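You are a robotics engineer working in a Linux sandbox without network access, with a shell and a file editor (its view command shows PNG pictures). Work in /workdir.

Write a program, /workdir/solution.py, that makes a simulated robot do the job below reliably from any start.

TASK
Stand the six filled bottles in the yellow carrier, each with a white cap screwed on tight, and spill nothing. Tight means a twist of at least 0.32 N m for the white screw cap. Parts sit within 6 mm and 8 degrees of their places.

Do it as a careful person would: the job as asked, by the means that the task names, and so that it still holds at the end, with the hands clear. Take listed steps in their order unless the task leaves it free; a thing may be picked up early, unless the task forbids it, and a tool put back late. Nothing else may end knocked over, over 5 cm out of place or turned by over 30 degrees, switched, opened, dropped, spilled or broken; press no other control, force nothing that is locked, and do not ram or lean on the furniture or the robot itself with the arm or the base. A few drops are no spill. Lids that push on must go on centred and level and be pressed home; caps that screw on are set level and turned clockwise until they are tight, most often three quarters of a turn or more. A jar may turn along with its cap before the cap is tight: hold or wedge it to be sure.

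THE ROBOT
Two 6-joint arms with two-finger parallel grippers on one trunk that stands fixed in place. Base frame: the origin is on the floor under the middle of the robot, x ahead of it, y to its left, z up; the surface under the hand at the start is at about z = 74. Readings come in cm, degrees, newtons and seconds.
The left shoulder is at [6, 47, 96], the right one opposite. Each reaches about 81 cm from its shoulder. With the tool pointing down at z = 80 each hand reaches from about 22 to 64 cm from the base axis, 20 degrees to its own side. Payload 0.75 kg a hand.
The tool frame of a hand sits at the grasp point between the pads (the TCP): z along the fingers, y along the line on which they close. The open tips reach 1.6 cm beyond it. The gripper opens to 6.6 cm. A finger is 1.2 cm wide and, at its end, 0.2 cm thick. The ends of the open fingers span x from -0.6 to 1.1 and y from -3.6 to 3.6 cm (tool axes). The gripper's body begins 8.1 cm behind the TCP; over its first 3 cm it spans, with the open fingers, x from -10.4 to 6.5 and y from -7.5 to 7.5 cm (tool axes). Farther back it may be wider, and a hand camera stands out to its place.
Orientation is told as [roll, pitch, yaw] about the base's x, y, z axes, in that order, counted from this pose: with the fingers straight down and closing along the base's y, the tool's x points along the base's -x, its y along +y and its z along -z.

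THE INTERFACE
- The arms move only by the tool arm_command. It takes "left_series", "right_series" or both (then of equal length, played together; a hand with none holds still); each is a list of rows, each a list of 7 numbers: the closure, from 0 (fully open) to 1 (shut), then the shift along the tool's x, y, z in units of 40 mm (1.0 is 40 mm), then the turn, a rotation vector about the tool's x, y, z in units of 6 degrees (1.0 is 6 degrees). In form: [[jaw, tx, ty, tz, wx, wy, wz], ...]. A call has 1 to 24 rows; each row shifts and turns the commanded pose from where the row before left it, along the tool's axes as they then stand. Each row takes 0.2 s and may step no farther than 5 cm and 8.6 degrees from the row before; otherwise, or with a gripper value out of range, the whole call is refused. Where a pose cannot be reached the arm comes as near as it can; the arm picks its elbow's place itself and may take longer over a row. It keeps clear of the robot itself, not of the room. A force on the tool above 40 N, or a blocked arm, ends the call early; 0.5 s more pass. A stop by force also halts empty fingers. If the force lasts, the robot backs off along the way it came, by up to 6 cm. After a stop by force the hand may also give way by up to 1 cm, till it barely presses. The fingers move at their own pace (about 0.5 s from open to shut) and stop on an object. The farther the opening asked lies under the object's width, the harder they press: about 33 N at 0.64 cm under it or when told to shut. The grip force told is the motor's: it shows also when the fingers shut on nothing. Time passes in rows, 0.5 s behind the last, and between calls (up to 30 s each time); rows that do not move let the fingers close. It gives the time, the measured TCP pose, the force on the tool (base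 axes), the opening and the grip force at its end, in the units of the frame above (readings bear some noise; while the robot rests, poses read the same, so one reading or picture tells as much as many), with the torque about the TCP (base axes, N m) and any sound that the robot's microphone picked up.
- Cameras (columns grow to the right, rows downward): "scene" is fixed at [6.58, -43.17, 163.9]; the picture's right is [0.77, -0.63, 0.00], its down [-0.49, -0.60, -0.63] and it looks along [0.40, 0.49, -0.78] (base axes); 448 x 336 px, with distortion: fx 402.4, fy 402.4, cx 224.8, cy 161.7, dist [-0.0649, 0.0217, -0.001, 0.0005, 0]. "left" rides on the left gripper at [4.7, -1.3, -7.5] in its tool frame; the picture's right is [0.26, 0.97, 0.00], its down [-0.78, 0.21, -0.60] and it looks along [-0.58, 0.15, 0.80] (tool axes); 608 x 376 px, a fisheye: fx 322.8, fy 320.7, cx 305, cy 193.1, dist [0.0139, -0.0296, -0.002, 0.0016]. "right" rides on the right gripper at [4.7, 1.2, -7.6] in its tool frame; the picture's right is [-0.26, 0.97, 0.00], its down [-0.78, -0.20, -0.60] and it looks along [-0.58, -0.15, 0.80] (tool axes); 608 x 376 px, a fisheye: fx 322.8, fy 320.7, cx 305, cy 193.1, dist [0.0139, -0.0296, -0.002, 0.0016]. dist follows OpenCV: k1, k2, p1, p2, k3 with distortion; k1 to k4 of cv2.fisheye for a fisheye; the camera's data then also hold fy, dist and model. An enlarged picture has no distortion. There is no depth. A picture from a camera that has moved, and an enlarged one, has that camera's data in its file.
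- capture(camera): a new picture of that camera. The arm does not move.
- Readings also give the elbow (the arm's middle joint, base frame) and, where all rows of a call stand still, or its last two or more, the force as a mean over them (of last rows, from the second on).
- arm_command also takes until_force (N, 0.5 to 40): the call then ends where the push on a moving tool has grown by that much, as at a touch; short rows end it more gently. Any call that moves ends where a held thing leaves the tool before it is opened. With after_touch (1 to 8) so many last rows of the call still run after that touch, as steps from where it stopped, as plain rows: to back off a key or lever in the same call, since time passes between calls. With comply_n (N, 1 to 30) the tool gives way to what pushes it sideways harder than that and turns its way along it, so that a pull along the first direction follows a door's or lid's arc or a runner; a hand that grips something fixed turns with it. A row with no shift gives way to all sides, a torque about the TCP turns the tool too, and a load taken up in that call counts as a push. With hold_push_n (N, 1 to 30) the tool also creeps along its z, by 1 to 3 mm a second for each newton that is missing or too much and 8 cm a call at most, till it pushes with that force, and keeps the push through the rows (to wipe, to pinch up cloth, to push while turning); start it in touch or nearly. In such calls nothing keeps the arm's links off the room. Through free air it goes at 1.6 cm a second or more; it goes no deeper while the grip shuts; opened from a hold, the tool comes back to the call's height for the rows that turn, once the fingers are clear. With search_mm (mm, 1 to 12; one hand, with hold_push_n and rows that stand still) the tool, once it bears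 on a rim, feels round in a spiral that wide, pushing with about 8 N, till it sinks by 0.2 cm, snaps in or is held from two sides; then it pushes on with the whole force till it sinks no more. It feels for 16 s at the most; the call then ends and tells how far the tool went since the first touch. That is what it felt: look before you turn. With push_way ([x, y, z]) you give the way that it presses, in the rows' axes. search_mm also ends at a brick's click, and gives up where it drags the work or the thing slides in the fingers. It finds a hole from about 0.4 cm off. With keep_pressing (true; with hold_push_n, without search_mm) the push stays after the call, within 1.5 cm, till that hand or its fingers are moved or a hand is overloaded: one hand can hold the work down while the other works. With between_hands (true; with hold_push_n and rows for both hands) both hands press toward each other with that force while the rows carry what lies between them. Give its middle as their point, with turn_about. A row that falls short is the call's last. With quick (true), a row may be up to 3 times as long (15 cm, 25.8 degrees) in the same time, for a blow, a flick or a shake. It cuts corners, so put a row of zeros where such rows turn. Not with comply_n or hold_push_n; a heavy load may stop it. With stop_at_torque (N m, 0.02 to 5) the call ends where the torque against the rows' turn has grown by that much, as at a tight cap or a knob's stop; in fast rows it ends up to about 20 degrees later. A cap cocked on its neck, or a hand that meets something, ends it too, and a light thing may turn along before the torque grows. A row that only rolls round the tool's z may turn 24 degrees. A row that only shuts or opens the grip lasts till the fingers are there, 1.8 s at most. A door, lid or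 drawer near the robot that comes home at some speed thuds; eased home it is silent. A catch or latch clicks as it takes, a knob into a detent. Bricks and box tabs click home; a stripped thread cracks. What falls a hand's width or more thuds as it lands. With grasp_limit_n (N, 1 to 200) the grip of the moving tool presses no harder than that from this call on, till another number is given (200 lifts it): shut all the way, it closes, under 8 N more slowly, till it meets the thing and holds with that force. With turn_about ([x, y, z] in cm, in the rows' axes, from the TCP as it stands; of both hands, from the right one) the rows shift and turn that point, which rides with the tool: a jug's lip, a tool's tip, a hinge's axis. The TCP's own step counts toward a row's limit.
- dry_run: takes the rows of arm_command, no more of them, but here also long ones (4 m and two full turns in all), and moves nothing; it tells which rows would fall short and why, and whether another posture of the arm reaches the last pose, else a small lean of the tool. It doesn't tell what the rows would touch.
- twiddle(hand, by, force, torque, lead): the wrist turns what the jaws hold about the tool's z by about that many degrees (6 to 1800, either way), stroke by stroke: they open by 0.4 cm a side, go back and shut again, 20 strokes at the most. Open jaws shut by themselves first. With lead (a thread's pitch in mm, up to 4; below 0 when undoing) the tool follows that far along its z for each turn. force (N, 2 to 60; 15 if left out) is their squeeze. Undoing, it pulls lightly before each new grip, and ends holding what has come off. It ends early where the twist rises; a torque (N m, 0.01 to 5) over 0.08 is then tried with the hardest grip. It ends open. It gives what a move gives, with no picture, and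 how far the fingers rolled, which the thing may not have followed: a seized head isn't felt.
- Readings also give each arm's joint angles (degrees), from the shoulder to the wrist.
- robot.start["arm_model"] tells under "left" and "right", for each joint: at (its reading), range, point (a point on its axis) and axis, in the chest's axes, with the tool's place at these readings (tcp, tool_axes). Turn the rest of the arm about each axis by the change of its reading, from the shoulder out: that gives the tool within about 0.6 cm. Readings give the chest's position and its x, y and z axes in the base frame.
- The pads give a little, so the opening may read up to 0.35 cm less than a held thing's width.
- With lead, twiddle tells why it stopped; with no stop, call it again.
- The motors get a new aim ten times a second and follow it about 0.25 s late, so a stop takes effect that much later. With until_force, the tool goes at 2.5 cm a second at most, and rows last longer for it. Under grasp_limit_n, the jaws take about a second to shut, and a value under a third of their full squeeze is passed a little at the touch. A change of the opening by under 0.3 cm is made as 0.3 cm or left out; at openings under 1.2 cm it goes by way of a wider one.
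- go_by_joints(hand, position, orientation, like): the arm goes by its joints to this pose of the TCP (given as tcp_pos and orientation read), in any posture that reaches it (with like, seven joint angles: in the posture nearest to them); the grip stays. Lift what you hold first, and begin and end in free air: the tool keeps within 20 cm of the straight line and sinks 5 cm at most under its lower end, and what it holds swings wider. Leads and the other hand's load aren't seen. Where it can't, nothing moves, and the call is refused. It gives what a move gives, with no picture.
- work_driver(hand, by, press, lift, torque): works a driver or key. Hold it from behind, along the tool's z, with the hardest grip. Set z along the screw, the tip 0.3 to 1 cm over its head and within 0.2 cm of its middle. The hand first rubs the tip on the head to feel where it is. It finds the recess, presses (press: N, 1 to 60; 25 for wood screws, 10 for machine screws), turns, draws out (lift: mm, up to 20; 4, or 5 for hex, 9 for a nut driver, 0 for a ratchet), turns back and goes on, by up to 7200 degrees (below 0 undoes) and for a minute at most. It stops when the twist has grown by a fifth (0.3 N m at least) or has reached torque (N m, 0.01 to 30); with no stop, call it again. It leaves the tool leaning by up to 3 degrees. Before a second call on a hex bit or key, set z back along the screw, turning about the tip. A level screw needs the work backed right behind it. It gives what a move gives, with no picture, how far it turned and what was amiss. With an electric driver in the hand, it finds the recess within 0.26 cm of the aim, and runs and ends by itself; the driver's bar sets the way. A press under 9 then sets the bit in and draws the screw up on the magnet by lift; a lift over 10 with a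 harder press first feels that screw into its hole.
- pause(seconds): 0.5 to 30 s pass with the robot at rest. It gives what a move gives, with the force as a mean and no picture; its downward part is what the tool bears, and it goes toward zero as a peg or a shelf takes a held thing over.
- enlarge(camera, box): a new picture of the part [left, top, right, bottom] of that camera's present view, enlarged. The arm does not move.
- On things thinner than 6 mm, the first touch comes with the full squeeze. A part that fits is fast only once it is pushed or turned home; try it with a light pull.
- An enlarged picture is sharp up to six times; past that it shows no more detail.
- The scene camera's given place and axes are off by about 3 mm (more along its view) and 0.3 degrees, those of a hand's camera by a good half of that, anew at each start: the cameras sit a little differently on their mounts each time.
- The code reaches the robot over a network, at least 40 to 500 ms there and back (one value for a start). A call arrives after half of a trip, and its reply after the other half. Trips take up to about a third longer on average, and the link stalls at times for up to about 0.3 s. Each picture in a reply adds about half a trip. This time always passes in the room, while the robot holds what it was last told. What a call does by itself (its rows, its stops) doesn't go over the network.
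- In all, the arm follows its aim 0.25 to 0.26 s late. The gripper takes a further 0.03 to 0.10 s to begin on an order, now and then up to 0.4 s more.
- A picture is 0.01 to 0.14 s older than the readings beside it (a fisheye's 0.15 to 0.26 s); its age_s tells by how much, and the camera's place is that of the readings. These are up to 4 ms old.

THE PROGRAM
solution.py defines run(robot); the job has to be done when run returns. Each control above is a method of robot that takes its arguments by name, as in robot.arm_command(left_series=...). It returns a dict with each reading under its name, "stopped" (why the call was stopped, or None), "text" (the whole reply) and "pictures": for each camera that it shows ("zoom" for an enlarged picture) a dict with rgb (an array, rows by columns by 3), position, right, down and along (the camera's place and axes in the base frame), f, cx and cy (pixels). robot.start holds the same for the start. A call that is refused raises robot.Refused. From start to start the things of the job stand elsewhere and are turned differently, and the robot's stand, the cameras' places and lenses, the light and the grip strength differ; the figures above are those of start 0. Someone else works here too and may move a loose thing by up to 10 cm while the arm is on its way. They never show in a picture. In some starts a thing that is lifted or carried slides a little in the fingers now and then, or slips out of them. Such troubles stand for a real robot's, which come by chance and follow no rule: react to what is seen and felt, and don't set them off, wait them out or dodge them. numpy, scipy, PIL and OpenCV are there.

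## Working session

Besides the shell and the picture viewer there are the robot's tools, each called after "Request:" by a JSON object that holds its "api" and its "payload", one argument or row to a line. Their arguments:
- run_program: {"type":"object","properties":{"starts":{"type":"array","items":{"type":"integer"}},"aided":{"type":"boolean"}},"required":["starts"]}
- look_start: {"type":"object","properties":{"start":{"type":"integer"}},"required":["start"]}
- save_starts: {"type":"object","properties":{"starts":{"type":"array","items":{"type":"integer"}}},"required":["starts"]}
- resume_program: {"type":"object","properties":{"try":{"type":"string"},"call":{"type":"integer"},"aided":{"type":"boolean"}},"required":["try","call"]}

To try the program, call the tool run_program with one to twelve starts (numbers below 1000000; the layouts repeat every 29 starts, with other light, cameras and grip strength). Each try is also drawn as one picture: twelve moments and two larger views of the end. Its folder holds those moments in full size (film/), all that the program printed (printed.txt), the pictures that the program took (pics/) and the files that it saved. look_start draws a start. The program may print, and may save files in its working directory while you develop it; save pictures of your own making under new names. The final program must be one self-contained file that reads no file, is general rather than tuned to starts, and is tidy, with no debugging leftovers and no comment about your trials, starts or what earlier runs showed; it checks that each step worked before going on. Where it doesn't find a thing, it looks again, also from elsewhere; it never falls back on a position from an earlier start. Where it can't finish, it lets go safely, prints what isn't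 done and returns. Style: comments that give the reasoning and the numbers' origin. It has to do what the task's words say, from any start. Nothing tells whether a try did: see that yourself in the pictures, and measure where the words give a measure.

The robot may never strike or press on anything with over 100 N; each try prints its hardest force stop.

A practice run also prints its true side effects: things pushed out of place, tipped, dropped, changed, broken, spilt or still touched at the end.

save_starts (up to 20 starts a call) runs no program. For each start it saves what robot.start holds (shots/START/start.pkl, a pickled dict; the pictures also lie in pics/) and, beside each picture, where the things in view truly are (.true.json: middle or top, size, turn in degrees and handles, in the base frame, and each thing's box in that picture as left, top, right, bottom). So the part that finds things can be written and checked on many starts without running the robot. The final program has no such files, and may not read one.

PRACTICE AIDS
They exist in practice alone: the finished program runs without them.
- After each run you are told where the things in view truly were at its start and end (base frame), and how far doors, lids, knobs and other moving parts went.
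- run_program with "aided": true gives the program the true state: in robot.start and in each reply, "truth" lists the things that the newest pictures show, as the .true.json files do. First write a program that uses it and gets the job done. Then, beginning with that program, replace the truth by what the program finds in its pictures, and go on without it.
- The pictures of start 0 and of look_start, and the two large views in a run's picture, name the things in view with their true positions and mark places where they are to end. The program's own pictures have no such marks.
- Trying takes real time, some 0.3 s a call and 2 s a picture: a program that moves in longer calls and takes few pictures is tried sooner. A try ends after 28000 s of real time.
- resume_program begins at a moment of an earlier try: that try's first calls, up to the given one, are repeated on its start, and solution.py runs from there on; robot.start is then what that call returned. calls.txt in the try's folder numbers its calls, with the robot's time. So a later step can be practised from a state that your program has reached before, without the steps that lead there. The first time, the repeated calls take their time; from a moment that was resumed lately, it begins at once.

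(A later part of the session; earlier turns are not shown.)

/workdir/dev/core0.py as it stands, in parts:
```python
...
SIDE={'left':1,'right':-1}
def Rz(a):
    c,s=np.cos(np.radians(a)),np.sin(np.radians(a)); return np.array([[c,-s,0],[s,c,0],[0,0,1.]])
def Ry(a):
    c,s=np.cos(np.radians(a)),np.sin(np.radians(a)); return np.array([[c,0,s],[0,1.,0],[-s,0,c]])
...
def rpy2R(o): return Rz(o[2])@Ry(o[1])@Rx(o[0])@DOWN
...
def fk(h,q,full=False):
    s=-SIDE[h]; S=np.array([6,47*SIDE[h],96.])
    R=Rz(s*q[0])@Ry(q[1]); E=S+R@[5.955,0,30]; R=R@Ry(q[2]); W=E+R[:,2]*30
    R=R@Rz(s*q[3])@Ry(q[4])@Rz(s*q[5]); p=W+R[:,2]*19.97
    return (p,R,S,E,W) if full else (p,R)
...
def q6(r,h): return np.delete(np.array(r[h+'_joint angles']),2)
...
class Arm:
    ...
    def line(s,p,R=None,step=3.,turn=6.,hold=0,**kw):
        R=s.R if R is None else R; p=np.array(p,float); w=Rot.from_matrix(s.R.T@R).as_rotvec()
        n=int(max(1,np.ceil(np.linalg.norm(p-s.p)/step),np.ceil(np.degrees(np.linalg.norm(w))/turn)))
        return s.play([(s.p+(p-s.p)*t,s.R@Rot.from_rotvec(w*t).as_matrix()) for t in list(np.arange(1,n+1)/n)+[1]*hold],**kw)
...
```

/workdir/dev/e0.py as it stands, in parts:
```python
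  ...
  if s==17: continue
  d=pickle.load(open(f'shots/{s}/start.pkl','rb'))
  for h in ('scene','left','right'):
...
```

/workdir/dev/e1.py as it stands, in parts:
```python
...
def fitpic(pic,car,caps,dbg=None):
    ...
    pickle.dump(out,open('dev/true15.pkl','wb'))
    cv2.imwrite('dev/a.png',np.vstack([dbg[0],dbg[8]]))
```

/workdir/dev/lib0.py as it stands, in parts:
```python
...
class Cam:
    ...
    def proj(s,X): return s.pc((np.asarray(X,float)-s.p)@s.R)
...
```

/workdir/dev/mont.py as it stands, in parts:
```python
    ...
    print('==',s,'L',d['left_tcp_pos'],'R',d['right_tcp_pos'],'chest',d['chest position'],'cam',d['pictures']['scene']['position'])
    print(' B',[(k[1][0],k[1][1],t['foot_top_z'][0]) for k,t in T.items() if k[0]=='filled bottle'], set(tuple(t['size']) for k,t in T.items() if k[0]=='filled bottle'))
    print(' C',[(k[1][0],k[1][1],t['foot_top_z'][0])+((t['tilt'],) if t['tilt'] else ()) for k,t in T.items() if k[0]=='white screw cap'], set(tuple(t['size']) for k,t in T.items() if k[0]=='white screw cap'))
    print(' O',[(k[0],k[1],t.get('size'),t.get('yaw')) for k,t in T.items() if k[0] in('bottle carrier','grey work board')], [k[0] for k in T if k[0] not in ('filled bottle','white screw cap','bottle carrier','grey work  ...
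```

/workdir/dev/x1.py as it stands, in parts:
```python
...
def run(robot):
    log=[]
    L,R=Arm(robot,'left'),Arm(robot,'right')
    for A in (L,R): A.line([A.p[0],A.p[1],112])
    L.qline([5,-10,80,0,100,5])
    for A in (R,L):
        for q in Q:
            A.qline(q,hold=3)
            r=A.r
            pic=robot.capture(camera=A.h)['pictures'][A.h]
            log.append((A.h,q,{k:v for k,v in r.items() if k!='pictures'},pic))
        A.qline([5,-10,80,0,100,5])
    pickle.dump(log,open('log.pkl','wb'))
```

```bash
cd /workdir; ls runs; cat > dev/e2.py <<'E'
import sys; sys.path.insert(0,'dev')
from e1 import *
for D in sys.argv[1:]:
    s=int(D.split('start')[1])
    log=pickle.load(open(D+'/log.pkl','rb'))
    T={}
    for c in ('scene','left','right'):
        for t in json.load(open(f'shots/{s}/pics/000_{c}.true.json'))['things']: T[(t['name'],tuple(t['centre']))]=t
    caps=np.array([k[1][:2] for k in T if k[0]=='white screw cap']); car=[k[1] for k in T if k[0]=='bottle carrier'][0]
    out=[]
    for h,q,r,pic in log:
        c=Cam(pic); p,R,n,N,e=fitpic(pic,car,caps)
        pt,Rt=np.array(r[h+'_tcp_pos']),rpy2R(r[h+'_orientation'])
        cp=Rt.T@(c.p-pt); cR=Rt.T@c.R
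        Rtt=R@cR.T; ptt=p-Rtt@cp
        print(s,h[0],q6(r,h).round(),n,N,round(e,2),'dTCP',ptt-pt,'rot',Rot.from_matrix(Rtt@Rt.T).as_rotvec(degrees=True),'tool',Rot.from_matrix(Rt.T@Rtt).as_rotvec(degrees=True))
        out.append((h,q6(r,h),pt,Rt,ptt,Rtt,cp,cR,n/max(N,1),np.array(q)))
    pickle.dump(out,open(f'dev/true{s}.pkl','wb'))
E
python3 dev/e2.py runs/00[567]_*
```

```text
003_start15
004_start15
005_start0
005_start18
005_start19
0 r [61.  8. 74. 10. 79. 65.] 269 279 0.23 dTCP [-0.57  0.73  0.  ] rot [ 2.   -1.52  1.08] tool [-2.07 -0.88 -1.56]
0 r [27.  7. 79. 34. 79. 26.] 207 218 0.14 dTCP [-0.15  0.41  0.32] rot [ 0.68 -2.17  0.19] tool [-0.71 -1.59 -1.47]
0 r [26. -8. 98. 57. 56. 59.] 208 212 0.13 dTCP [0.06 0.2  0.48] rot [ 0.25 -2.25 -0.94] tool [-1.69 -0.96 -1.49]
0 r [ 49. -24. 125.  55.  11.  69.] 219 224 0.15 dTCP [0.03 0.15 0.85] rot [-0.01 -2.21 -0.94] tool [-1.8  -0.47 -1.52]
0 r [ 40. -13. 106.  20.  27. 165.] 259 262 0.09 dTCP [-0.1   0.24  0.7 ] rot [ 0.37 -2.64  0.05] tool [-0.52  2.07 -1.59]
0 r [ 73. -10. 112. -42.  37. 163.] 266 288 0.19 dTCP [-0.67  0.9   0.57] rot [ 0.65 -0.64  2.31] tool [-0.31  2.07 -1.34]
0 r [ 54.   8.  82. -10.  41. 159.] 234 247 0.16 dTCP [-0.06  0.88  0.72] rot [ 0.53 -1.46  1.33] tool [-0.31  1.49 -1.37]
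0 r [ 64.  -5. 100.  -8.  51.  99.] 269 273 0.19 dTCP [-0.54  0.86  0.45] rot [ 1.31 -1.38  1.6 ] tool [-1.93  0.48 -1.49]
0 r [36. 26. 49. 28. 75. 86.] 206 206 0.09 dTCP [0.04 0.7  0.36] rot [ 0.8  -1.93  0.28] tool [-1.6  -0.14 -1.36]
0 r [ 34.  29.  30.  15.  88. 162.] 257 275 0.2 dTCP [-0.15  0.25  0.27] rot [ 0.96 -2.39  0.65] tool [-0.75  2.1  -1.45]
0 r [ 73.  42.  25. -24.  91. 135.] 260 271 0.2 dTCP [-0.61  0.49  0.26] rot [ 1.55 -1.21  2.2 ] tool [-1.72  1.97 -1.37]
0 r [ 68.  15.  68. -11. 105.   4.] 242 253 0.24 dTCP [-0.46  0.56 -0.08] rot [ 1.6  -0.09  1.89] tool [-0.48 -1.81 -1.62]
0 r [ 54.  25.  57. -16. 102. -23.] 248 250 0.14 dTCP [-0.37  0.4  -0.14] rot [ 1.18 -0.75  1.96] tool [ 0.68 -1.75 -1.52]
0 r [ 46.  -8.  90.  -9.  73. -44.] 175 184 0.17 dTCP [-0.03  0.39  0.24] rot [ 0.81 -1.39  1.81] tool [ 1.05 -1.5  -1.59]
0 r [  46.  -15.  110.  -36.   41. -118.] 212 220 0.15 dTCP [-0.15  0.56  0.44] rot [ 0.13 -1.2   2.01] tool [ 1.73  0.75 -1.39]
0 r [  48.  -11.   94.   -6.   42. -167.] 268 275 0.12 dTCP [-0.18  0.53  0.75] rot [ 0.51 -2.22  1.05] tool [ 0.42  1.93 -1.54]
0 r [  25.    2.   81.    5.   65. -157.] 208 216 0.16 dTCP [ 0.11 -0.14 -0.03] rot [ 0.72 -2.31  1.11] tool [ 1.24  1.98 -1.29]
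0 r [  51.   25.   55.  -12.   72. -147.] 214 215 0.07 dTCP [-0.12  0.64  0.25] rot [ 0.69 -1.67  1.71] tool [ 0.99  1.66 -1.56]
0 r [  75.   25.   54.  -55.   79. -110.] 232 244 0.14 dTCP [-0.46  0.85  0.23] rot [-0.51 -0.7   2.18] tool [ 1.57  0.66 -1.61]
0 r [ 75.  41.  28. -48. 108. -99.] 287 288 0.12 dTCP [-0.42  0.67 -0.03] rot [-0.07 -0.67  2.31] tool [ 1.76  0.59 -1.52]
0 r [ 27.  37.  29.  38. 108.  34.] 244 252 0.14 dTCP [-0.16  0.49 -0.  ] rot [ 1.36 -1.64  0.2 ] tool [-1.   -1.32 -1.35]
0 r [61.  9. 74. 11. 79. 65.] 265 278 0.2 dTCP [-0.57  0.71  0.03] rot [ 2.01 -1.49  1.08] tool [-2.07 -0.84 -1.57]
0 l [61.  8. 75. 11. 79. 65.] 256 288 0.26 dTCP [-0.05  0.37  0.6 ] rot [0.01 4.57 2.32] tool [-0.26  3.39 -3.83]
0 l [27.  7. 79. 34. 78. 26.] 234 242 0.17 dTCP [0.39 0.57 0.95] rot [-2.54  4.61  1.56] tool [ 2.51  2.82 -3.99]
0 l [27. -8. 98. 56. 57. 59.] 224 237 0.18 dTCP [0.69 0.8  1.05] rot [-3.29  4.83  0.51] tool [ 0.47  2.98 -5.02]
0 l [ 49. -23. 125.  57.  10.  67.] 128 140 0.13 dTCP [-0.78  2.57  2.76] rot [-3.31  5.71  0.57] tool [-1.    0.96 -6.47]
0 l [ 40. -12. 106.  20.  27. 165.] 200 208 0.14 dTCP [0.72 0.63 0.2 ] rot [-2.96  5.23  1.49] tool [-1.34 -1.28 -5.91]
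0 l [ 73. -10. 112. -42.  37. 162.] 271 279 0.21 dTCP [ 0.73  0.93 -0.21] rot [-0.99  4.78  3.89] tool [-2.48 -1.57 -5.51]
0 l [ 54.   8.  82. -10.  41. 159.] 267 269 0.15 dTCP [ 0.62  0.85 -0.05] rot [-2.09  5.22  2.53] tool [-2.42 -1.   -5.58]
0 l [ 64.  -5. 100.  -8.  51.  98.] 264 271 0.18 dTCP [0.22 0.47 0.18] rot [-0.57  5.13  3.27] tool [-2.45  1.98 -5.23]
0 l [36. 27. 47. 28. 76. 86.] 184 187 0.08 dTCP [0.31 0.4  0.66] rot [-1.63  4.68  0.99] tool [-1.35  2.81 -3.98]
0 l [ 34.  29.  30.  14.  88. 162.] 245 277 0.22 dTCP [-0.02 -0.18  0.68] rot [-0.95  3.85  0.85] tool [-2.48 -1.31 -2.93]
0 l [ 73.  43.  24. -24.  91. 135.] 272 273 0.13 dTCP [ 0.3   0.85 -0.03] rot [-1.13  4.18  2.05] tool [-3.4   1.19 -3.16]
0 l [ 68.  15.  68. -11. 105.   4.] 240 250 0.26 dTCP [-0.17  0.42  0.6 ] rot [0.3  3.48 3.17] tool [ 3.25  2.47 -2.36]
0 l [ 54.  25.  57. -16. 102. -23.] 236 247 0.17 dTCP [-0.15  0.61  0.16] rot [-1.25  3.13  2.95] tool [ 3.81  0.26 -2.34]
0 l [ 46.  -7.  90.  -9.  73. -44.] 213 218 0.19 dTCP [-0.16  0.73 -0.05] rot [-2.41  4.08  2.75] tool [ 3.37 -1.01 -4.21]
0 l [  46.  -14.  110.  -36.   41. -118.] 188 203 0.12 dTCP [ 0.25  1.11 -0.35] rot [-3.34  3.75  3.32] tool [ 0.74 -2.47 -5.44]
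0 l [  48.  -11.   94.   -6.   42. -167.] 222 225 0.13 dTCP [ 0.62  0.76 -0.04] rot [-2.61  5.23  1.79] tool [-1.45 -2.21 -5.51]
0 l [  25.    3.   80.    5.   66. -158.] 161 162 0.12 dTCP [0.18 0.51 0.03] rot [-3.66  3.72  2.24] tool [-2.17 -2.63 -4.54]
0 l [  51.   26.   54.  -12.   72. -147.] 210 211 0.1 dTCP [ 0.35  0.72 -0.02] rot [-2.    4.38  2.55] tool [-1.54 -3.2  -4.13]
0 l [  75.   27.   53.  -55.   79. -110.] 205 215 0.2 dTCP [ 0.74  1.34 -0.54] rot [-2.43  4.1   2.53] tool [ 0.64 -3.89 -3.68]
0 l [  75.   43.   25.  -48.  110. -100.] 251 256 0.12 dTCP [ 0.33  0.76 -0.36] rot [-1.44  3.14  2.32] tool [ 1.6  -3.38 -1.82]
0 l [ 27.  37.  29.  37. 109.  34.] 256 261 0.12 dTCP [0.21 0.89 0.85] rot [-1.32  3.74  0.51] tool [ 1.99  2.79 -2.06]
0 l [61.  9. 74. 11. 79. 64.] 256 287 0.25 dTCP [0.02 0.4  0.62] rot [-0.07  4.64  2.32] tool [-0.15  3.48 -3.85]
18 r [61.  8. 73. 10. 80. 65.] 279 291 0.22 dTCP [ 0.43 -0.45  0.06] rot [-2.74 -0.16  2.01] tool [ 2.77  0.39 -1.93]
18 r [26.  7. 80. 34. 78. 26.] 242 249 0.11 dTCP [ 0.05 -0.24  0.18] rot [-1.87  0.47  2.64] tool [ 1.98  1.89 -1.79]
18 r [27. -8. 98. 56. 57. 59.] 234 237 0.14 dTCP [0.14 0.02 0.09] rot [-1.9  -0.42  2.88] tool [ 2.75  0.59 -2.04]
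18 r [ 49. -24. 125.  57.  10.  67.] 209 209 0.09 dTCP [0.14 0.4  0.22] rot [-2.26 -0.55  2.92] tool [ 2.66  0.9  -2.45]
18 r [ 40. -12. 106.  19.  27. 166.] 247 249 0.08 dTCP [ 0.29 -0.12 -0.37] rot [-3.29  0.18  1.93] tool [ 0.38 -2.71 -2.66]
18 r [ 73. -10. 112. -43.  37. 163.] 256 273 0.21 dTCP [ 0.74 -0.48  0.01] rot [-3.29 -1.58 -0.56] tool [ 0.27 -2.73 -2.47]
18 r [ 54.   8.  82. -10.  41. 159.] 261 261 0.15 dTCP [ 0.7  -0.44 -0.19] rot [-3.56  0.19  0.85] tool [ 0.77 -2.7  -2.36]
18 r [ 64.  -5. 100.  -8.  51.  99.] 245 264 0.21 dTCP [ 0.54 -0.48 -0.07] rot [-3.3  -0.32  1.24] tool [ 2.53 -0.88 -2.32]
18 r [36. 26. 48. 28. 76. 86.] 205 206 0.08 dTCP [ 0.4  -0.24 -0.16] rot [-2.63  0.26  2.25] tool [ 2.85 -0.66 -1.86]
18 r [ 34.  28.  30.  14.  87. 162.] 268 273 0.23 dTCP [ 0.21 -0.82 -0.24] rot [-2.54  0.42  1.63] tool [ 0.07 -2.39 -1.89]
18 r [ 73.  42.  25. -24.  91. 135.] 258 271 0.18 dTCP [ 0.65 -0.82  0.22] rot [-2.84  0.35  0.45] tool [ 1.44 -1.85 -1.69]
18 r [ 68.  15.  68. -11. 105.   4.] 255 263 0.24 dTCP [ 0.29 -0.82  0.39] rot [-2.43  0.47  1.3 ] tool [ 0.9   2.05 -1.67]
18 r [ 54.  25.  57. -16. 102. -23.] 251 251 0.12 dTCP [ 0.12 -0.61  0.44] rot [-2.54  1.26  1.05] tool [-0.28  2.47 -1.72]
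18 r [ 46.  -7.  90.  -9.  73. -44.] 209 216 0.12 dTCP [ 0.14 -0.8  -0.06] rot [-2.69  0.89  1.29] tool [-1.25  1.99 -2.04]
18 r [  46.  -14.  110.  -36.   41. -117.] 193 201 0.09 dTCP [ 0.66 -0.85 -0.07] rot [-3.39  0.66 -0.11] tool [-2.3  -1.05 -2.36]
18 r [  48.  -10.   94.   -6.   42. -167.] 270 274 0.09 dTCP [ 0.68 -0.46 -0.3 ] rot [-3.54  0.43  0.89] tool [-0.85 -2.65 -2.4 ]
18 r [  25.    2.   81.    4.   66. -157.] 147 153 0.12 dTCP [ 0.21 -0.77 -0.33] rot [-2.11  1.52  1.75] tool [-1.17 -2.1  -2.  ]
18 r [  51.   26.   54.  -12.   72. -147.] 215 217 0.11 dTCP [ 0.56 -0.7  -0.05] rot [-3.09  0.83  1.08] tool [-1.78 -1.94 -2.11]
18 r [  75.   26.   54.  -55.   79. -110.] 247 266 0.15 dTCP [ 0.87 -0.77  0.28] rot [-3.06  0.55 -1.03] tool [-2.43 -0.86 -2.01]
18 r [ 75.  41.  28. -48. 108. -99.] 249 258 0.13 dTCP [ 0.44 -0.58  0.47] rot [-3.02  1.41 -0.64] tool [-2.81 -0.15 -1.89]
18 r [ 27.  36.  30.  37. 108.  34.] 266 267 0.13 dTCP [ 0.24 -0.55  0.02] rot [-1.83  0.29  2.44] tool [ 2.16  1.65 -1.41]
18 r [61.  9. 73. 11. 79. 65.] 283 292 0.26 dTCP [ 0.41 -0.43  0.04] rot [-2.7  -0.16  2.04] tool [ 2.77  0.38 -1.92]
18 l [61.  8. 75. 10. 79. 65.] 267 292 0.18 dTCP [ 0.02 -0.03 -0.25] rot [ 1.72 -1.29 -1.  ] tool [-1.65 -0.96  1.39]
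18 l [26.  7. 80. 34. 78. 26.] 240 256 0.17 dTCP [ 0.03 -0.1  -0.12] rot [ 1.84 -0.33 -1.39] tool [-1.89  0.5   1.27]
18 l [26. -8. 98. 56. 56. 59.] 197 211 0.15 dTCP [ 0.09 -0.39 -0.26] rot [ 1.86 -0.53 -1.59] tool [-1.95 -0.29  1.54]
18 l [ 49. -24. 125.  56.  10.  68.] 123 175 0.34 dTCP [-1.83 -1.27  1.19] rot [ 3.48 -1.41  0.5 ] tool [-0.97 -2.39  2.77]
18 l [ 40. -12. 106.  20.  27. 165.] 230 233 0.14 dTCP [ 0.03 -0.4  -0.19] rot [ 2.09 -0.54 -1.28] tool [-0.12 -1.29  2.15]
18 l [ 73. -10. 112. -43.  37. 163.] 241 262 0.21 dTCP [-0.17 -0.44 -0.07] rot [ 2.16 -1.92 -0.35] tool [ 0.38 -1.38  2.53]
18 l [ 54.   8.  83. -10.  40. 159.] 245 264 0.22 dTCP [ 0.09 -0.34 -0.12] rot [ 2.24 -0.66 -0.77] tool [-0.03 -1.35  2.05]
18 l [ 64.  -6. 100.  -8.  51.  98.] 259 281 0.2 dTCP [-0.05 -0.12 -0.18] rot [ 1.99 -1.35 -0.89] tool [-0.9  -1.26  2.05]
18 l [36. 25. 49. 28. 75. 86.] 188 188 0.07 dTCP [ 0.1  -0.17 -0.37] rot [ 1.85 -0.5  -1.05] tool [-1.38 -1.04  1.34]
18 l [ 34.  28.  30.  14.  88. 162.] 269 273 0.1 dTCP [ 0.09 -0.17 -0.35] rot [ 1.74 -0.2  -0.61] tool [ 0.57 -1.35  1.13]
18 l [ 73.  42.  26. -24.  90. 135.] 253 270 0.24 dTCP [-0.23  0.04 -0.09] rot [ 1.53 -1.25 -0.2 ] tool [ 0.53 -1.51  1.18]
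18 l [ 68.  15.  68. -11. 105.   4.] 224 245 0.18 dTCP [ 0.09 -0.41  0.17] rot [ 2.03 -0.95 -0.57] tool [-1.87  1.22  0.62]
18 l [ 54.  25.  58. -16. 102. -23.] 234 253 0.27 dTCP [0.54 0.28 0.29] rot [ 1.06  0.28 -0.91] tool [-0.2   0.86  1.12]
18 l [ 46.  -7.  90.  -9.  73. -44.] 256 257 0.18 dTCP [0.15 0.17 0.15] rot [ 1.69 -0.57 -0.75] tool [-0.34  1.24  1.45]
18 l [  46.  -15.  110.  -36.   41. -118.] 216 223 0.11 dTCP [ 0.21 -0.15  0.17] rot [ 2.02 -0.55 -0.57] tool [0.79 0.14 2.02]
18 l [  48.  -10.   94.   -6.   42. -167.] 248 251 0.15 dTCP [ 0.2  -0.18 -0.14] rot [ 1.94 -0.55 -0.76] tool [ 0.49 -0.87  1.91]
18 l [  25.    2.   81.    5.   66. -158.] 190 192 0.11 dTCP [ 0.11  0.1  -0.21] rot [ 1.42  0.17 -1.03] tool [ 0.82 -0.58  1.45]
18 l [  51.   26.   54.  -12.   72. -147.] 204 205 0.11 dTCP [ 0.19 -0.11 -0.02] rot [ 1.83 -0.36 -0.73] tool [ 1.25 -0.35  1.52]
18 l [  75.   26.   53.  -55.   79. -110.] 230 242 0.17 dTCP [-0.23 -0.2   0.14] rot [ 1.55 -1.24  0.06] tool [0.92 1.1  1.38]
18 l [ 75.  42.  28. -47. 108. -98.] 262 268 0.15 dTCP [-0.26 -0.22  0.09] rot [ 1.51 -0.92  0.05] tool [0.75 1.42 0.73]
18 l [ 27.  37.  29.  37. 108.  34.] 239 249 0.13 dTCP [ 0.23  0.24 -0.36] rot [ 1.11 -0.23 -0.89] tool [-1.28  0.35  0.58]
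18 l [61.  9. 74. 11. 79. 65.] 268 291 0.2 dTCP [ 0.03 -0.05 -0.23] rot [ 1.71 -1.22 -1.03] tool [-1.66 -0.9   1.38]
19 r [61.  9. 74. 11. 79. 65.] 265 278 0.21 dTCP [ 0.5   0.   -0.34] rot [-2.64 -3.17  2.01] tool [ 2.48 -2.44 -2.99]
19 r [27.  7. 80. 34. 78. 26.] 254 265 0.18 dTCP [ 0.23  0.13 -0.6 ] rot [-3.83 -1.64  2.38] tool [ 3.89 -0.01 -2.8 ]
19 r [27. -8. 98. 56. 57. 60.] 241 249 0.17 dTCP [-0.13  0.47 -0.91] rot [-4.07 -2.23  2.31] tool [ 3.14 -1.7  -3.76]
19 r [ 49. -24. 125.  55.  10.  69.] 77 132 0.43 dTCP [-4.56 -4.15 -6.49] rot [ 7.7  -7.76 -1.79] tool [-10.05   4.32  -1.76]
19 r [ 40. -13. 106.  19.  27. 166.] 265 272 0.11 dTCP [-0.36  0.48 -0.59] rot [-4.2  -2.51  2.31] tool [-0.38 -1.56 -5.17]
19 r [ 73. -11. 112. -43.  37. 163.] 225 241 0.2 dTCP [0.33 0.43 0.41] rot [-2.88 -3.52  1.8 ] tool [-0.95 -0.97 -4.69]
19 r [ 54.   7.  83. -10.  41. 159.] 250 258 0.17 dTCP [ 0.16  0.3  -0.2 ] rot [-3.83 -2.58  1.76] tool [-0.8  -1.64 -4.6 ]
19 r [ 64.  -5. 100.  -8.  51.  98.] 248 257 0.21 dTCP [ 0.2   0.27 -0.05] rot [-3.34 -3.63  2.12] tool [ 0.75 -2.71 -4.58]
19 r [36. 26. 48. 28. 75. 86.] 194 196 0.08 dTCP [ 0.33  0.13 -0.87] rot [-3.69 -1.99  1.51] tool [ 1.89 -2.82 -2.89]
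19 r [ 34.  28.  30.  14.  87. 162.] 244 276 0.21 dTCP [-0.07 -0.07 -0.59] rot [-3.63 -1.66  0.57] tool [-2.42 -2.12 -2.43]
19 r [ 73.  42.  25. -24.  90. 135.] 241 247 0.16 dTCP [ 0.09 -0.53  0.28] rot [-1.97 -2.75  0.52] tool [-1.74 -2.18 -1.98]
19 r [ 68.  15.  68. -11. 105.   4.] 247 267 0.18 dTCP [0.44 0.19 0.23] rot [-2.16 -2.68  1.79] tool [ 3.56  0.3  -1.52]
19 r [ 54.  25.  57. -16. 102. -23.] 234 249 0.25 dTCP [0.49 0.24 0.46] rot [-2.95 -1.54  1.79] tool [ 2.61  2.   -1.87]
19 r [ 46.  -8.  90.  -9.  73. -44.] 210 218 0.16 dTCP [0.39 0.16 0.36] rot [-3.66 -2.03  1.82] tool [ 1.44  2.57 -3.48]
19 r [  46.  -15.  110.  -36.   41. -117.] 175 184 0.12 dTCP [0.46 0.29 0.05] rot [-3.93 -1.59  1.82] tool [-0.94  0.64 -4.47]
19 r [  48.  -11.   94.   -6.   42. -166.] 270 273 0.1 dTCP [ 0.    0.15 -0.37] rot [-3.9  -2.57  1.45] tool [-1.51 -0.61 -4.61]
19 r [  25.    2.   81.    5.   66. -157.] 160 176 0.14 dTCP [ 0.2  -0.49 -0.73] rot [-3.37 -0.48  2.19] tool [-2.03 -0.44 -3.47]
19 r [  51.   26.   54.  -12.   72. -147.] 207 208 0.1 dTCP [ 0.19  0.13 -0.09] rot [-3.49 -1.85  1.59] tool [-2.58  0.38 -3.37]
19 r [  75.   26.   53.  -55.   79. -111.] 253 273 0.21 dTCP [0.7  0.56 0.89] rot [-3.   -1.45  0.44] tool [-1.27  1.16 -2.89]
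19 r [ 75.  42.  28. -48. 108. -99.] 238 245 0.25 dTCP [-0.24  0.35  0.57] rot [-2.46 -1.88  0.01] tool [-1.06  2.67 -1.17]
19 r [ 27.  36.  29.  37. 109.  34.] 269 271 0.12 dTCP [ 0.43  0.16 -0.84] rot [-2.97 -1.41  1.1 ] tool [ 3.31 -0.46 -0.92]
19 r [61.  9. 74. 11. 79. 65.] 264 279 0.27 dTCP [ 0.45  0.05 -0.32] rot [-2.64 -3.25  1.94] tool [ 2.49 -2.52 -2.96]
19 l [61.  8. 74. 11. 79. 65.] 247 262 0.2 dTCP [-0.61  0.52  0.53] rot [-1.5   6.56  1.8 ] tool [ 1.14  5.54 -4.07]
19 l [27.  7. 80. 34. 78. 26.] 242 250 0.22 dTCP [0.46 0.71 1.53] rot [-5.71  5.19  1.23] tool [ 5.65  3.63 -4.  ]
19 l [27. -8. 98. 56. 56. 59.] 149 184 0.26 dTCP [-8.07  1.1   2.8 ] rot [-3.85 -4.7   1.87] tool [5.82 0.33 2.53]
19 l [ 49. -24. 125.  55.  10.  69.] 190 208 0.17 dTCP [1.28 0.62 0.84] rot [-4.53  6.94  1.91] tool [-0.25  0.54 -8.48]
19 l [ 40. -13. 106.  19.  27. 166.] 209 214 0.12 dTCP [0.78 0.96 0.35] rot [-5.24  6.43  1.97] tool [-2.17 -0.45 -8.23]
19 l [ 73. -10. 112. -42.  37. 162.] 260 272 0.21 dTCP [ 0.6   1.41 -1.03] rot [-0.97  6.67  5.49] tool [-3.63 -2.52 -7.49]
19 l [ 54.   8.  83. -11.  41. 160.] 273 273 0.11 dTCP [ 0.59  1.14 -0.37] rot [-3.25  7.25  3.01] tool [-3.66 -0.91 -7.62]
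19 l [ 64.  -5. 100.  -8.  51.  98.] 238 243 0.15 dTCP [-0.23  0.71 -0.24] rot [-1.37  7.07  3.86] tool [-2.83  3.33 -6.91]
19 l [36. 26. 49. 28. 74. 86.] 185 188 0.13 dTCP [0.25 0.97 0.99] rot [-4.47  5.91 -0.11] tool [-0.7   5.97 -4.33]
19 l [ 34.  28.  31.  14.  87. 162.] 238 283 0.23 dTCP [-0.42  1.07  0.57] rot [-4.5   4.94 -1.14] tool [-6.01  0.95 -2.98]
19 l [ 73.  43.  24. -24.  91. 135.] 254 264 0.23 dTCP [ 0.04  1.21 -0.78] rot [-0.98  7.15  1.21] tool [-6.17  2.51 -3.02]
19 l [ 68.  15.  68. -11. 105.   4.] 212 222 0.21 dTCP [-0.44  0.94  0.08] rot [-1.08  6.58  2.55] tool [ 6.52  2.57 -1.35]
19 l [ 54.  25.  57. -16. 102. -23.] 247 252 0.18 dTCP [-0.12  0.6  -0.  ] rot [-2.55  6.47  2.63] tool [ 7.28 -0.2  -1.51]
19 l [ 46.  -8.  90.  -9.  73. -44.] 238 250 0.18 dTCP [-0.13  0.35  0.22] rot [-3.73  6.44  2.43] tool [ 5.68 -2.25 -4.9 ]
19 l [  46.  -14.  110.  -36.   41. -117.] 226 233 0.16 dTCP [ 0.37  1.42 -0.82] rot [-4.85  6.04  4.44] tool [ 0.86 -4.22 -7.82]
19 l [  48.  -11.   94.   -6.   42. -166.] 218 219 0.13 dTCP [ 0.41  0.87 -0.22] rot [-4.23  6.94  1.82] tool [-2.72 -2.49 -7.47]
19 l [  25.    3.   81.    4.   66. -158.] 203 208 0.1 dTCP [0.16 0.42 0.18] rot [-6.58  4.99  1.78] tool [-4.91 -3.71 -5.78]
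19 l [  51.   26.   54.  -12.   72. -147.] 190 190 0.09 dTCP [ 0.17  0.78 -0.28] rot [-3.5   6.83  2.08] tool [-3.65 -5.   -4.98]
19 l [  75.   26.   54.  -55.   79. -110.] 183 213 0.19 dTCP [ 1.41  1.84 -1.42] rot [-2.37  8.1   2.88] tool [ 0.72 -7.89 -4.08]
19 l [ 75.  41.  28. -48. 108. -98.] 235 249 0.22 dTCP [ 0.41  1.05 -1.26] rot [-1.42  6.72  1.96] tool [ 2.4  -6.69 -0.68]
19 l [ 27.  37.  29.  37. 108.  34.] 243 253 0.11 dTCP [0.11 1.43 1.35] rot [-4.28  4.36 -1.17] tool [ 4.66  4.11 -0.33]
19 l [61.  9. 74. 11. 79. 65.] 251 261 0.2 dTCP [-0.38  0.57  0.63] rot [-1.5   6.9   1.84] tool [ 1.13  5.84 -4.22]
```

```bash
cd /workdir; cat > dev/e3.py <<'E'
import sys; sys.path.insert(0,'dev')
from lib0 import *
from core0 import *
np.set_printoptions(precision=2,suppress=True,linewidth=190)
def grav(h,q):
    p,R,S,E,W=fk(h,q,True); s=-SIDE[h]
    R1=Rz(s*q[0]); R3=R1@Ry(q[1]+q[2]); R4=R3@Rz(s*q[3])
    ax=[R1[:,1],R1[:,1],s*R3[:,2],R4[:,1],s*R[:,2]]; pt=[S,E,W,W,W]
    ms=[(0.8,(S+E)/2,0),(0.32,E+(W-E)*.35,1),(0.4,E+(W-E)*.85,2),(0.7,W+R[:,2]*7-R[:,0]*.7,4)]
    return np.array([0]+[sum(np.cross(c-pt[i],[0,0,-9.81*m])@ax[i]/100 for m,c,l in ms if l>=i) for i in range(5)])
def model(h,q,x,use):
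    g=grav(h,q)
    dq=x[:6]+np.r_[0,x[6:10],0]*g+np.r_[0,x[19:23],0]*np.tanh(g/.05)+x[29:35]*(q-[50,10,80,0,60,0])/100
    p,R=fk(h,q+dq); S=np.array([6,47*SIDE[h],96.])
    B=Rot.from_rotvec(np.radians([x[23],x[24],0])).as_matrix()
    p=S+B@(p-S)+x[16:19]; R=B@R
    return p,R
groups={'off':range(6),'sag':range(6,10),'cam':range(10,16),'base':range(16,19),'play':range(19,23),'tilt':range(23,25),'scale':range(29,35)}
sig=np.r_[[5]*6,[2]*4,[.2]*3,[.2]*3,[1]*3,[1]*4,[2]*2,[1]*4,[2]*6]
for s in (15,0,18,19):
  D=pickle.load(open(f'dev/true{s}.pkl','rb'))
  if s==15: D=[('right',)+d+(1,0) for d in D]
  for h in SIDE:
    d=[a for a in D if a[0]==h and a[8]>.87 and abs(a[1][4])>22]
    if not d: continue
    for use in (['off','cam'],['off','cam','base'],['off','cam','sag'],['off','cam','base','sag'],['off','cam','base','sag','play'],['off','cam','base','sag','tilt'],['off','cam','base','sag','scale']):
        idx=[i for u in use for i in groups[u]]
        def res(y,pr=False):
            x=np.zeros(35); x[idx]=y; o=[]
            for _,q,pt,Rt,ptt,Rtt,cp,cR,_,_ in d:
                p,R=model(h,q,x,use); p0,R0=fk(h,q)
                p=p+pt-p0
                pc=p+R@(cp+x[10:13]); Rc=R@Rot.from_rotvec(np.radians(x[13:16])).as_matrix()@cR
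                pm=ptt+Rtt@cp; Rm=Rtt@cR
                w=Rot.from_matrix(Rm@Rc.T).as_rotvec()
                tgt=np.array([49.6,1,80.])
                o.append(np.r_[(pm-pc)+np.cross(w,tgt-pm),np.degrees(w)])
            o=np.array(o)
            if pr: return o
            return np.r_[(o/[.1,.1,.1,.2,.2,.2]).ravel(),y/sig[idx]]
        r=least_squares(res,np.zeros(len(idx)),loss='soft_l1'); o=res(r.x,1); x=np.zeros(35); x[idx]=r.x
        print(s,h[0],'+'.join(use).ljust(26),np.median(np.abs(o),0)*1.48,' | '.join(str(x[list(groups[u])]) for u in use if u!='cam'))
E
python3 dev/e3.py
```

```text
15 r off+cam                    [0.06 0.05 0.05 0.16 0.39 0.11] [ 0.09  0.43 -0.74 -0.53  1.03  0.27]
15 r off+cam+base               [0.06 0.06 0.03 0.16 0.29 0.08] [ 0.26  0.39 -0.63 -0.53  1.06  0.39] | [ 0.25 -0.02 -0.01]
15 r off+cam+sag                [0.05 0.04 0.05 0.18 0.44 0.1 ] [ 0.09  0.66 -1.69 -0.53  1.13  0.27] | [-0.02  0.23 -0.03 -0.12]
15 r off+cam+base+sag           [0.05 0.03 0.04 0.15 0.33 0.06] [ 0.25  0.82 -1.98 -0.53  1.07  0.39] | [ 0.09 -0.19  0.25] | [-0.03  0.3   0.23  0.  ]
15 r off+cam+base+sag+play      [0.05 0.04 0.04 0.15 0.32 0.07] [ 0.25  0.77 -1.93 -0.52  1.03  0.4 ] | [ 0.1  -0.18  0.26] | [-0.03  0.31  0.42 -0.15] | [ 0.03 -0.07 -0.04  0.07]
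15 r off+cam+base+sag+tilt      [0.08 0.03 0.05 0.18 0.17 0.06] [ 0.01  0.91 -2.04 -0.65  1.1   0.1 ] | [-0.09  0.01  0.25] | [-0.01  0.33  0.53  0.04] | [0.44 0.09]
15 r off+cam+base+sag+scale     [0.04 0.04 0.04 0.13 0.27 0.08] [ 0.28  0.15 -1.1  -0.54  1.05  0.42] | [ 0.11 -0.2   0.26] | [ 0.09  0.05 -0.23  0.24] | [ 0.13 -0.65  0.35 -0.24  0.12 -0.03]
0 l off+cam                    [0.07 0.05 0.08 0.26 0.59 0.29] [-1.49  0.11 -0.32  3.39  1.63  1.97]
0 l off+cam+base               [0.05 0.06 0.06 0.29 0.13 0.08] [-0.66  0.29 -0.11  3.39  1.48  2.64] | [0.81 0.52 0.29]
0 l off+cam+sag                [0.07 0.07 0.06 0.26 0.56 0.34] [-1.51  0.64 -0.62  3.42  1.68  1.98] | [-0.04  0.02 -0.47 -0.23]
0 l off+cam+base+sag           [0.04 0.06 0.06 0.29 0.14 0.06] [-0.66  0.7  -0.29  3.38  1.48  2.65] | [0.72 0.61 0.44] | [-0.04 -0.    0.14  0.02]
0 l off+cam+base+sag+play      [0.04 0.06 0.06 0.28 0.13 0.06] [-0.66  0.68 -0.27  3.39  1.49  2.64] | [0.72 0.62 0.44] | [-0.04 -0.01 -0.13  0.06] | [ 0.03 -0.01  0.05 -0.01]
0 l off+cam+base+sag+tilt      [0.06 0.05 0.05 0.21 0.14 0.07] [-0.9   0.9  -0.69  3.25  1.51  2.37] | [0.48 0.47 0.51] | [-0.03  0.1   0.32  0.04] | [-0.41  0.09]
0 l off+cam+base+sag+scale     [0.05 0.07 0.07 0.3  0.15 0.06] [-0.65  0.1   0.37  3.37  1.42  2.66] | [0.73 0.61 0.46] | [ 0.07 -0.18  0.1   0.38] | [ 0.05 -0.58  0.33 -0.01  0.22  0.  ]
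0 r off+cam                    [0.2  0.13 0.15 0.26 0.36 0.14] [ 0.44  0.15  0.06  0.05 -1.87 -1.13]
0 r off+cam+base               [0.04 0.06 0.06 0.19 0.19 0.07] [ 0.04  0.55 -0.53  0.03 -1.93 -1.46] | [-0.78 -0.12  0.14]
0 r off+cam+sag                [0.1  0.11 0.07 0.23 0.22 0.15] [ 0.5  -0.75  1.94 -0.05 -1.96 -1.08] | [ 0.06 -0.4   0.98  0.36]
0 r off+cam+base+sag           [0.04 0.06 0.06 0.19 0.15 0.07] [ 0.05  0.6   0.18  0.02 -1.97 -1.44] | [-0.77 -0.13  0.2 ] | [-0.02 -0.18  0.29  0.24]
0 r off+cam+base+sag+play      [0.04 0.05 0.06 0.19 0.17 0.07] [ 0.05  0.57  0.17  0.02 -1.99 -1.45] | [-0.77 -0.12  0.21] | [-0.02 -0.18  0.08  0.15] | [0.02 0.01 0.05 0.05]
0 r off+cam+base+sag+tilt      [0.03 0.05 0.05 0.2  0.19 0.09] [-0.03  0.63  0.1  -0.02 -1.96 -1.54] | [-0.85 -0.07  0.21] | [-0.02 -0.16  0.31  0.2 ] | [0.12 0.07]
0 r off+cam+base+sag+scale     [0.04 0.05 0.06 0.19 0.15 0.07] [ 0.06  0.14  0.85  0.02 -1.93 -1.43] | [-0.76 -0.13  0.19] | [ 0.06 -0.37  0.45  0.06] | [ 0.02 -0.7  -0.01  0.1  -0.16  0.01]
18 l off+cam                    [0.06 0.1  0.09 0.27 0.25 0.03] [ 0.4   0.63 -0.69 -1.31  0.89 -0.72]
18 l off+cam+base               [0.04 0.03 0.06 0.15 0.24 0.04] [ 0.33  0.51 -0.36 -1.27  0.86 -0.77] | [ 0.11 -0.22  0.15]
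18 l off+cam+sag                [0.04 0.04 0.06 0.21 0.17 0.08] [ 0.36  1.3  -1.43 -1.26  0.96 -0.76] | [-0.05  0.13 -0.94 -0.51]
18 l off+cam+base+sag           [0.04 0.02 0.06 0.2  0.16 0.05] [ 0.31  0.97 -1.11 -1.26  0.9  -0.79] | [ 0.01 -0.13  0.14] | [-0.02  0.12 -0.51 -0.28]
18 l off+cam+base+sag+play      [0.05 0.04 0.06 0.2  0.19 0.05] [ 0.3   0.96 -1.04 -1.26  0.96 -0.8 ] | [ 0.01 -0.13  0.12] | [-0.02  0.1  -0.73 -0.13] | [ 0.04 -0.04  0.04 -0.09]
18 l off+cam+base+sag+tilt      [0.05 0.03 0.05 0.17 0.13 0.07] [ 0.36  1.69 -1.08 -1.2   0.86 -0.73] | [ 0.04 -0.06  0.15] | [-0.03  0.11  0.31  0.13] | [-0.49 -0.61]
18 l off+cam+base+sag+scale     [0.05 0.04 0.06 0.17 0.16 0.07] [ 0.33  0.69 -0.2  -1.28  0.97 -0.77] | [-0.01 -0.09  0.17] | [ 0.04 -0.16 -1.02 -0.5 ] | [ 0.   -0.53  0.09 -0.32 -0.26 -0.03]
18 r off+cam                    [0.16 0.08 0.17 0.24 0.47 0.12] [-0.35  0.67 -0.94 -0.72  2.48 -2.07]
18 r off+cam+base               [0.04 0.04 0.06 0.2  0.16 0.11] [ 0.02  0.44 -0.32 -0.7   2.4  -1.78] | [0.63 0.04 0.22]
18 r off+cam+sag                [0.09 0.07 0.06 0.3  0.36 0.16] [-0.38  1.48 -1.9  -0.69  2.6  -2.08] | [-0.08  0.17 -0.71 -0.47]
18 r off+cam+base+sag           [0.05 0.05 0.03 0.13 0.16 0.08] [ 0.03  0.26 -0.39 -0.71  2.4  -1.77] | [0.64 0.05 0.37] | [0.01 0.06 0.6  0.11]
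18 r off+cam+base+sag+play      [0.06 0.05 0.03 0.13 0.16 0.08] [ 0.03  0.25 -0.38 -0.71  2.38 -1.77] | [0.64 0.05 0.37] | [0.01 0.07 0.64 0.07] | [ 0.01 -0.02 -0.01  0.02]
18 r off+cam+base+sag+tilt      [0.05 0.06 0.04 0.12 0.16 0.07] [-0.    0.23 -0.42 -0.73  2.4  -1.81] | [0.61 0.07 0.37] | [0.01 0.07 0.56 0.08] | [0.01 0.05]
18 r off+cam+base+sag+scale     [0.05 0.04 0.03 0.13 0.17 0.09] [ 0.04  0.09 -0.14 -0.72  2.35 -1.76] | [0.62 0.02 0.39] | [ 0.05 -0.03  0.54  0.32] | [-0.06 -0.27  0.17 -0.05  0.1   0.02]
19 l off+cam                    [0.04 0.08 0.06 0.27 0.5  0.23] [-2.83  0.17 -0.69  6.93  2.34  0.58]
19 l off+cam+base               [0.05 0.05 0.04 0.27 0.17 0.12] [-2.13  0.54 -0.81  6.88  2.14  1.14] | [0.43 0.66 0.34]
19 l off+cam+sag                [0.06 0.07 0.04 0.27 0.42 0.2 ] [-2.82  0.24 -0.8   6.95  2.34  0.57] | [ 0.02  0.03 -0.87 -0.73]
19 l off+cam+base+sag           [0.03 0.04 0.03 0.22 0.17 0.06] [-2.13  1.07 -1.82  6.91  2.33  1.14] | [0.37 0.73 0.17] | [-0.03  0.17 -0.97 -1.07]
19 l off+cam+base+sag+play      [0.03 0.03 0.04 0.22 0.18 0.05] [-2.12  1.03 -1.69  6.91  2.34  1.14] | [0.38 0.72 0.16] | [-0.03  0.16 -0.85 -1.02] | [ 0.04 -0.06 -0.03 -0.03]
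19 l off+cam+base+sag+tilt      [0.06 0.05 0.04 0.2  0.18 0.07] [-2.25  1.59 -2.09  6.87  2.32  1.  ] | [0.26 0.67 0.21] | [-0.01  0.25 -0.23 -0.76] | [-0.58 -0.36]
19 l off+cam+base+sag+scale     [0.03 0.05 0.04 0.21 0.15 0.08] [-2.13  0.45 -1.14  6.92  2.3   1.14] | [0.42 0.68 0.11] | [ 0.06  0.01 -0.66 -0.83] | [ 0.18 -0.52  0.19  0.29  0.21  0.  ]
19 r off+cam                    [0.06 0.04 0.12 0.24 0.4  0.08] [ 1.08  0.75 -0.77 -3.41  0.91 -1.34]
19 r off+cam+base               [0.04 0.04 0.04 0.2  0.27 0.1 ] [ 0.97  0.6  -0.36 -3.38  0.86 -1.44] | [0.11 0.28 0.18]
19 r off+cam+sag                [0.06 0.04 0.05 0.21 0.27 0.08] [ 1.06  1.32 -1.43 -3.39  1.03 -1.37] | [-0.05  0.12 -0.41 -0.43]
19 r off+cam+base+sag           [0.05 0.05 0.04 0.21 0.26 0.1 ] [ 0.99  0.5  -0.34 -3.38  0.86 -1.43] | [0.12 0.29 0.26] | [0.   0.02 0.37 0.05]
19 r off+cam+base+sag+play      [0.04 0.04 0.04 0.19 0.24 0.1 ] [ 0.98  0.47 -0.42 -3.38  0.79 -1.43] | [0.12 0.29 0.27] | [ 0.    0.05  0.32 -0.2 ] | [ 0.02 -0.02  0.02  0.13]
19 r off+cam+base+sag+tilt      [0.05 0.05 0.04 0.22 0.25 0.1 ] [ 0.86  0.61 -0.42 -3.44  0.87 -1.59] | [0.03 0.39 0.24] | [0.01 0.04 0.5  0.08] | [0.26 0.03]
19 r off+cam+base+sag+scale     [0.05 0.04 0.04 0.24 0.26 0.09] [ 0.98  0.55 -0.58 -3.38  0.8  -1.44] | [0.09 0.26 0.28] | [0.01 0.06 0.09 0.32] | [-0.1  -0.05  0.07 -0.19  0.14  0.02]
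```

```bash
cd /workdir; cat > dev/e4.py <<'E'
import sys; sys.path.insert(0,'dev')
from lib0 import *
from core0 import *
np.set_printoptions(precision=2,suppress=True,linewidth=190)
for s in (0,18,19):
  D=pickle.load(open(f'dev/true{s}.pkl','rb'))
  for h in SIDE:
    d=[a for a in D if a[0]==h]; U=np.array([a[9] for a in d],float); Q=np.array([a[1] for a in d]); dirn=np.sign(np.diff(U,axis=0)); e=(Q-U)[1:]; big=np.abs(np.diff(U,axis=0))>3
    print(s,h,'up',np.array([np.median(e[big[:,i]&(dirn[:,i]>0),i]) for i in range(6)]),'down',np.array([np.median(e[big[:,i]&(dirn[:,i]<0),i]) for i in range(6)]))
for s in range(29):
  if s==17: continue
  seen=set()
  for c in ('scene','left','right'):
    for t in json.load(open(f'shots/{s}/pics/000_{c}.true.json'))['things']:
        if t['name'] not in ('filled bottle','white screw cap','bottle carrier','grey work board') and t['name'] not in seen and ('leaf' in t['name'] or s in (0,7)): seen.add(t['name']); print(s,t)
# top view of start 12 / 14 at platform height and table height
out=[]
for s,z in ((12,83.3),(12,74),(5,83.3),(5,74)):
    d=pickle.load(open(f'shots/{s}/start.pkl','rb')); c=Cam(d['pictures']['scene'])
    ys,xs=np.meshgrid(np.arange(65,-65,-.16),np.arange(95,-5,-.16))
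    uv=c.proj(np.stack([xs,ys,xs*0+z],-1)).astype(np.float32); im=cv2.remap(c.rgb,uv[...,0],uv[...,1],1)[:,:,::-1].copy()
    for x in range(0,95,10): cv2.line(im,(0,int((95-x)/.16)),(im.shape[1],int((95-x)/.16)),(0,255,255),1); cv2.putText(im,str(x),(0,int((95-x)/.16)),0,.4,(0,255,255))
    for y in range(-60,65,20): cv2.line(im,(int((65-y)/.16),0),(int((65-y)/.16),20),(0,255,255),1); cv2.putText(im,str(y),(int((65-y)/.16),30),0,.4,(0,255,255))
    out.append(im)
cv2.imwrite('dev/a.png',np.vstack([np.hstack(out[:2]),np.hstack(out[2:])]))
E
python3 dev/e4.py
```

```text
0 left up [ 0.  -0.1 -0.2  0.   0.1 -0.5] down [0.   0.8  0.15 0.2  0.2  0.2 ]
0 right up [ 0.2  -0.5  -0.2   0.05  0.   -0.1 ] down [0.   0.6  0.6  0.   0.3  0.25]
18 left up [ 0.2  -0.3   0.   -0.05 -0.1  -0.4 ] down [-0.1  0.6  0.6  0.   0.2  0.3]
18 right up [ 0.1  -0.2   0.    0.    0.   -0.25] down [-0.2   0.6   0.3   0.1   0.3   0.15]
19 left up [ 0.3  -0.3   0.   -0.2  -0.1  -0.25] down [0.   0.55 0.45 0.1  0.   0.25]
19 right up [ 0.2 -0.4 -0.2  0.  -0.1 -0.2] down [-0.1   0.75  0.4   0.2   0.1   0.2 ]
0 {'name': 'blue water sample', 'centre': [44.7, -34.5, 75.4], 'size': [7.5, 2.8, 2.8], 'yaw': -178.0, 'tilt': 0, 'foot_top_z': [74.0, 76.8], 'box': [318, 289, 349, 322]}
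0 {'name': 'brown sample box left front ear', 'centre': [35.9, -43.2, 74.1], 'handles': [[33.8, -44.1, 74.1]], 'moves': 'turns', 'axis': [0.0, 1.0, 0.0], 'pivot': [38.6, -43.1, 74.1], 'now': -0.0, 'shut_open': [90.0, 0.0]}
7 {'name': 'blue water sample', 'centre': [39.6, -39.5, 75.4], 'size': [7.5, 2.8, 2.8], 'yaw': -178.0, 'tilt': 0, 'foot_top_z': [74.0, 76.8]}
7 {'name': 'brown sample box left side', 'centre': [39.9, -48.2, 74.1], 'moves': 'turns', 'axis': [1.0, 0.0, 0.0], 'pivot': [39.9, -50.3, 74.1], 'now': 0.0, 'shut_open': [90.0, 0.0], 'box': [372, 185, 391, 221]}
26 {'name': 'six-pack leaflet', 'centre': [74.7, -7.3, 87.3], 'size': [42.0, 19.3, 26.5], 'yaw': -91.0, 'tilt': 0, 'foot_top_z': [74.0, 100.5], 'box': [259, 83, 381, 221]}
```

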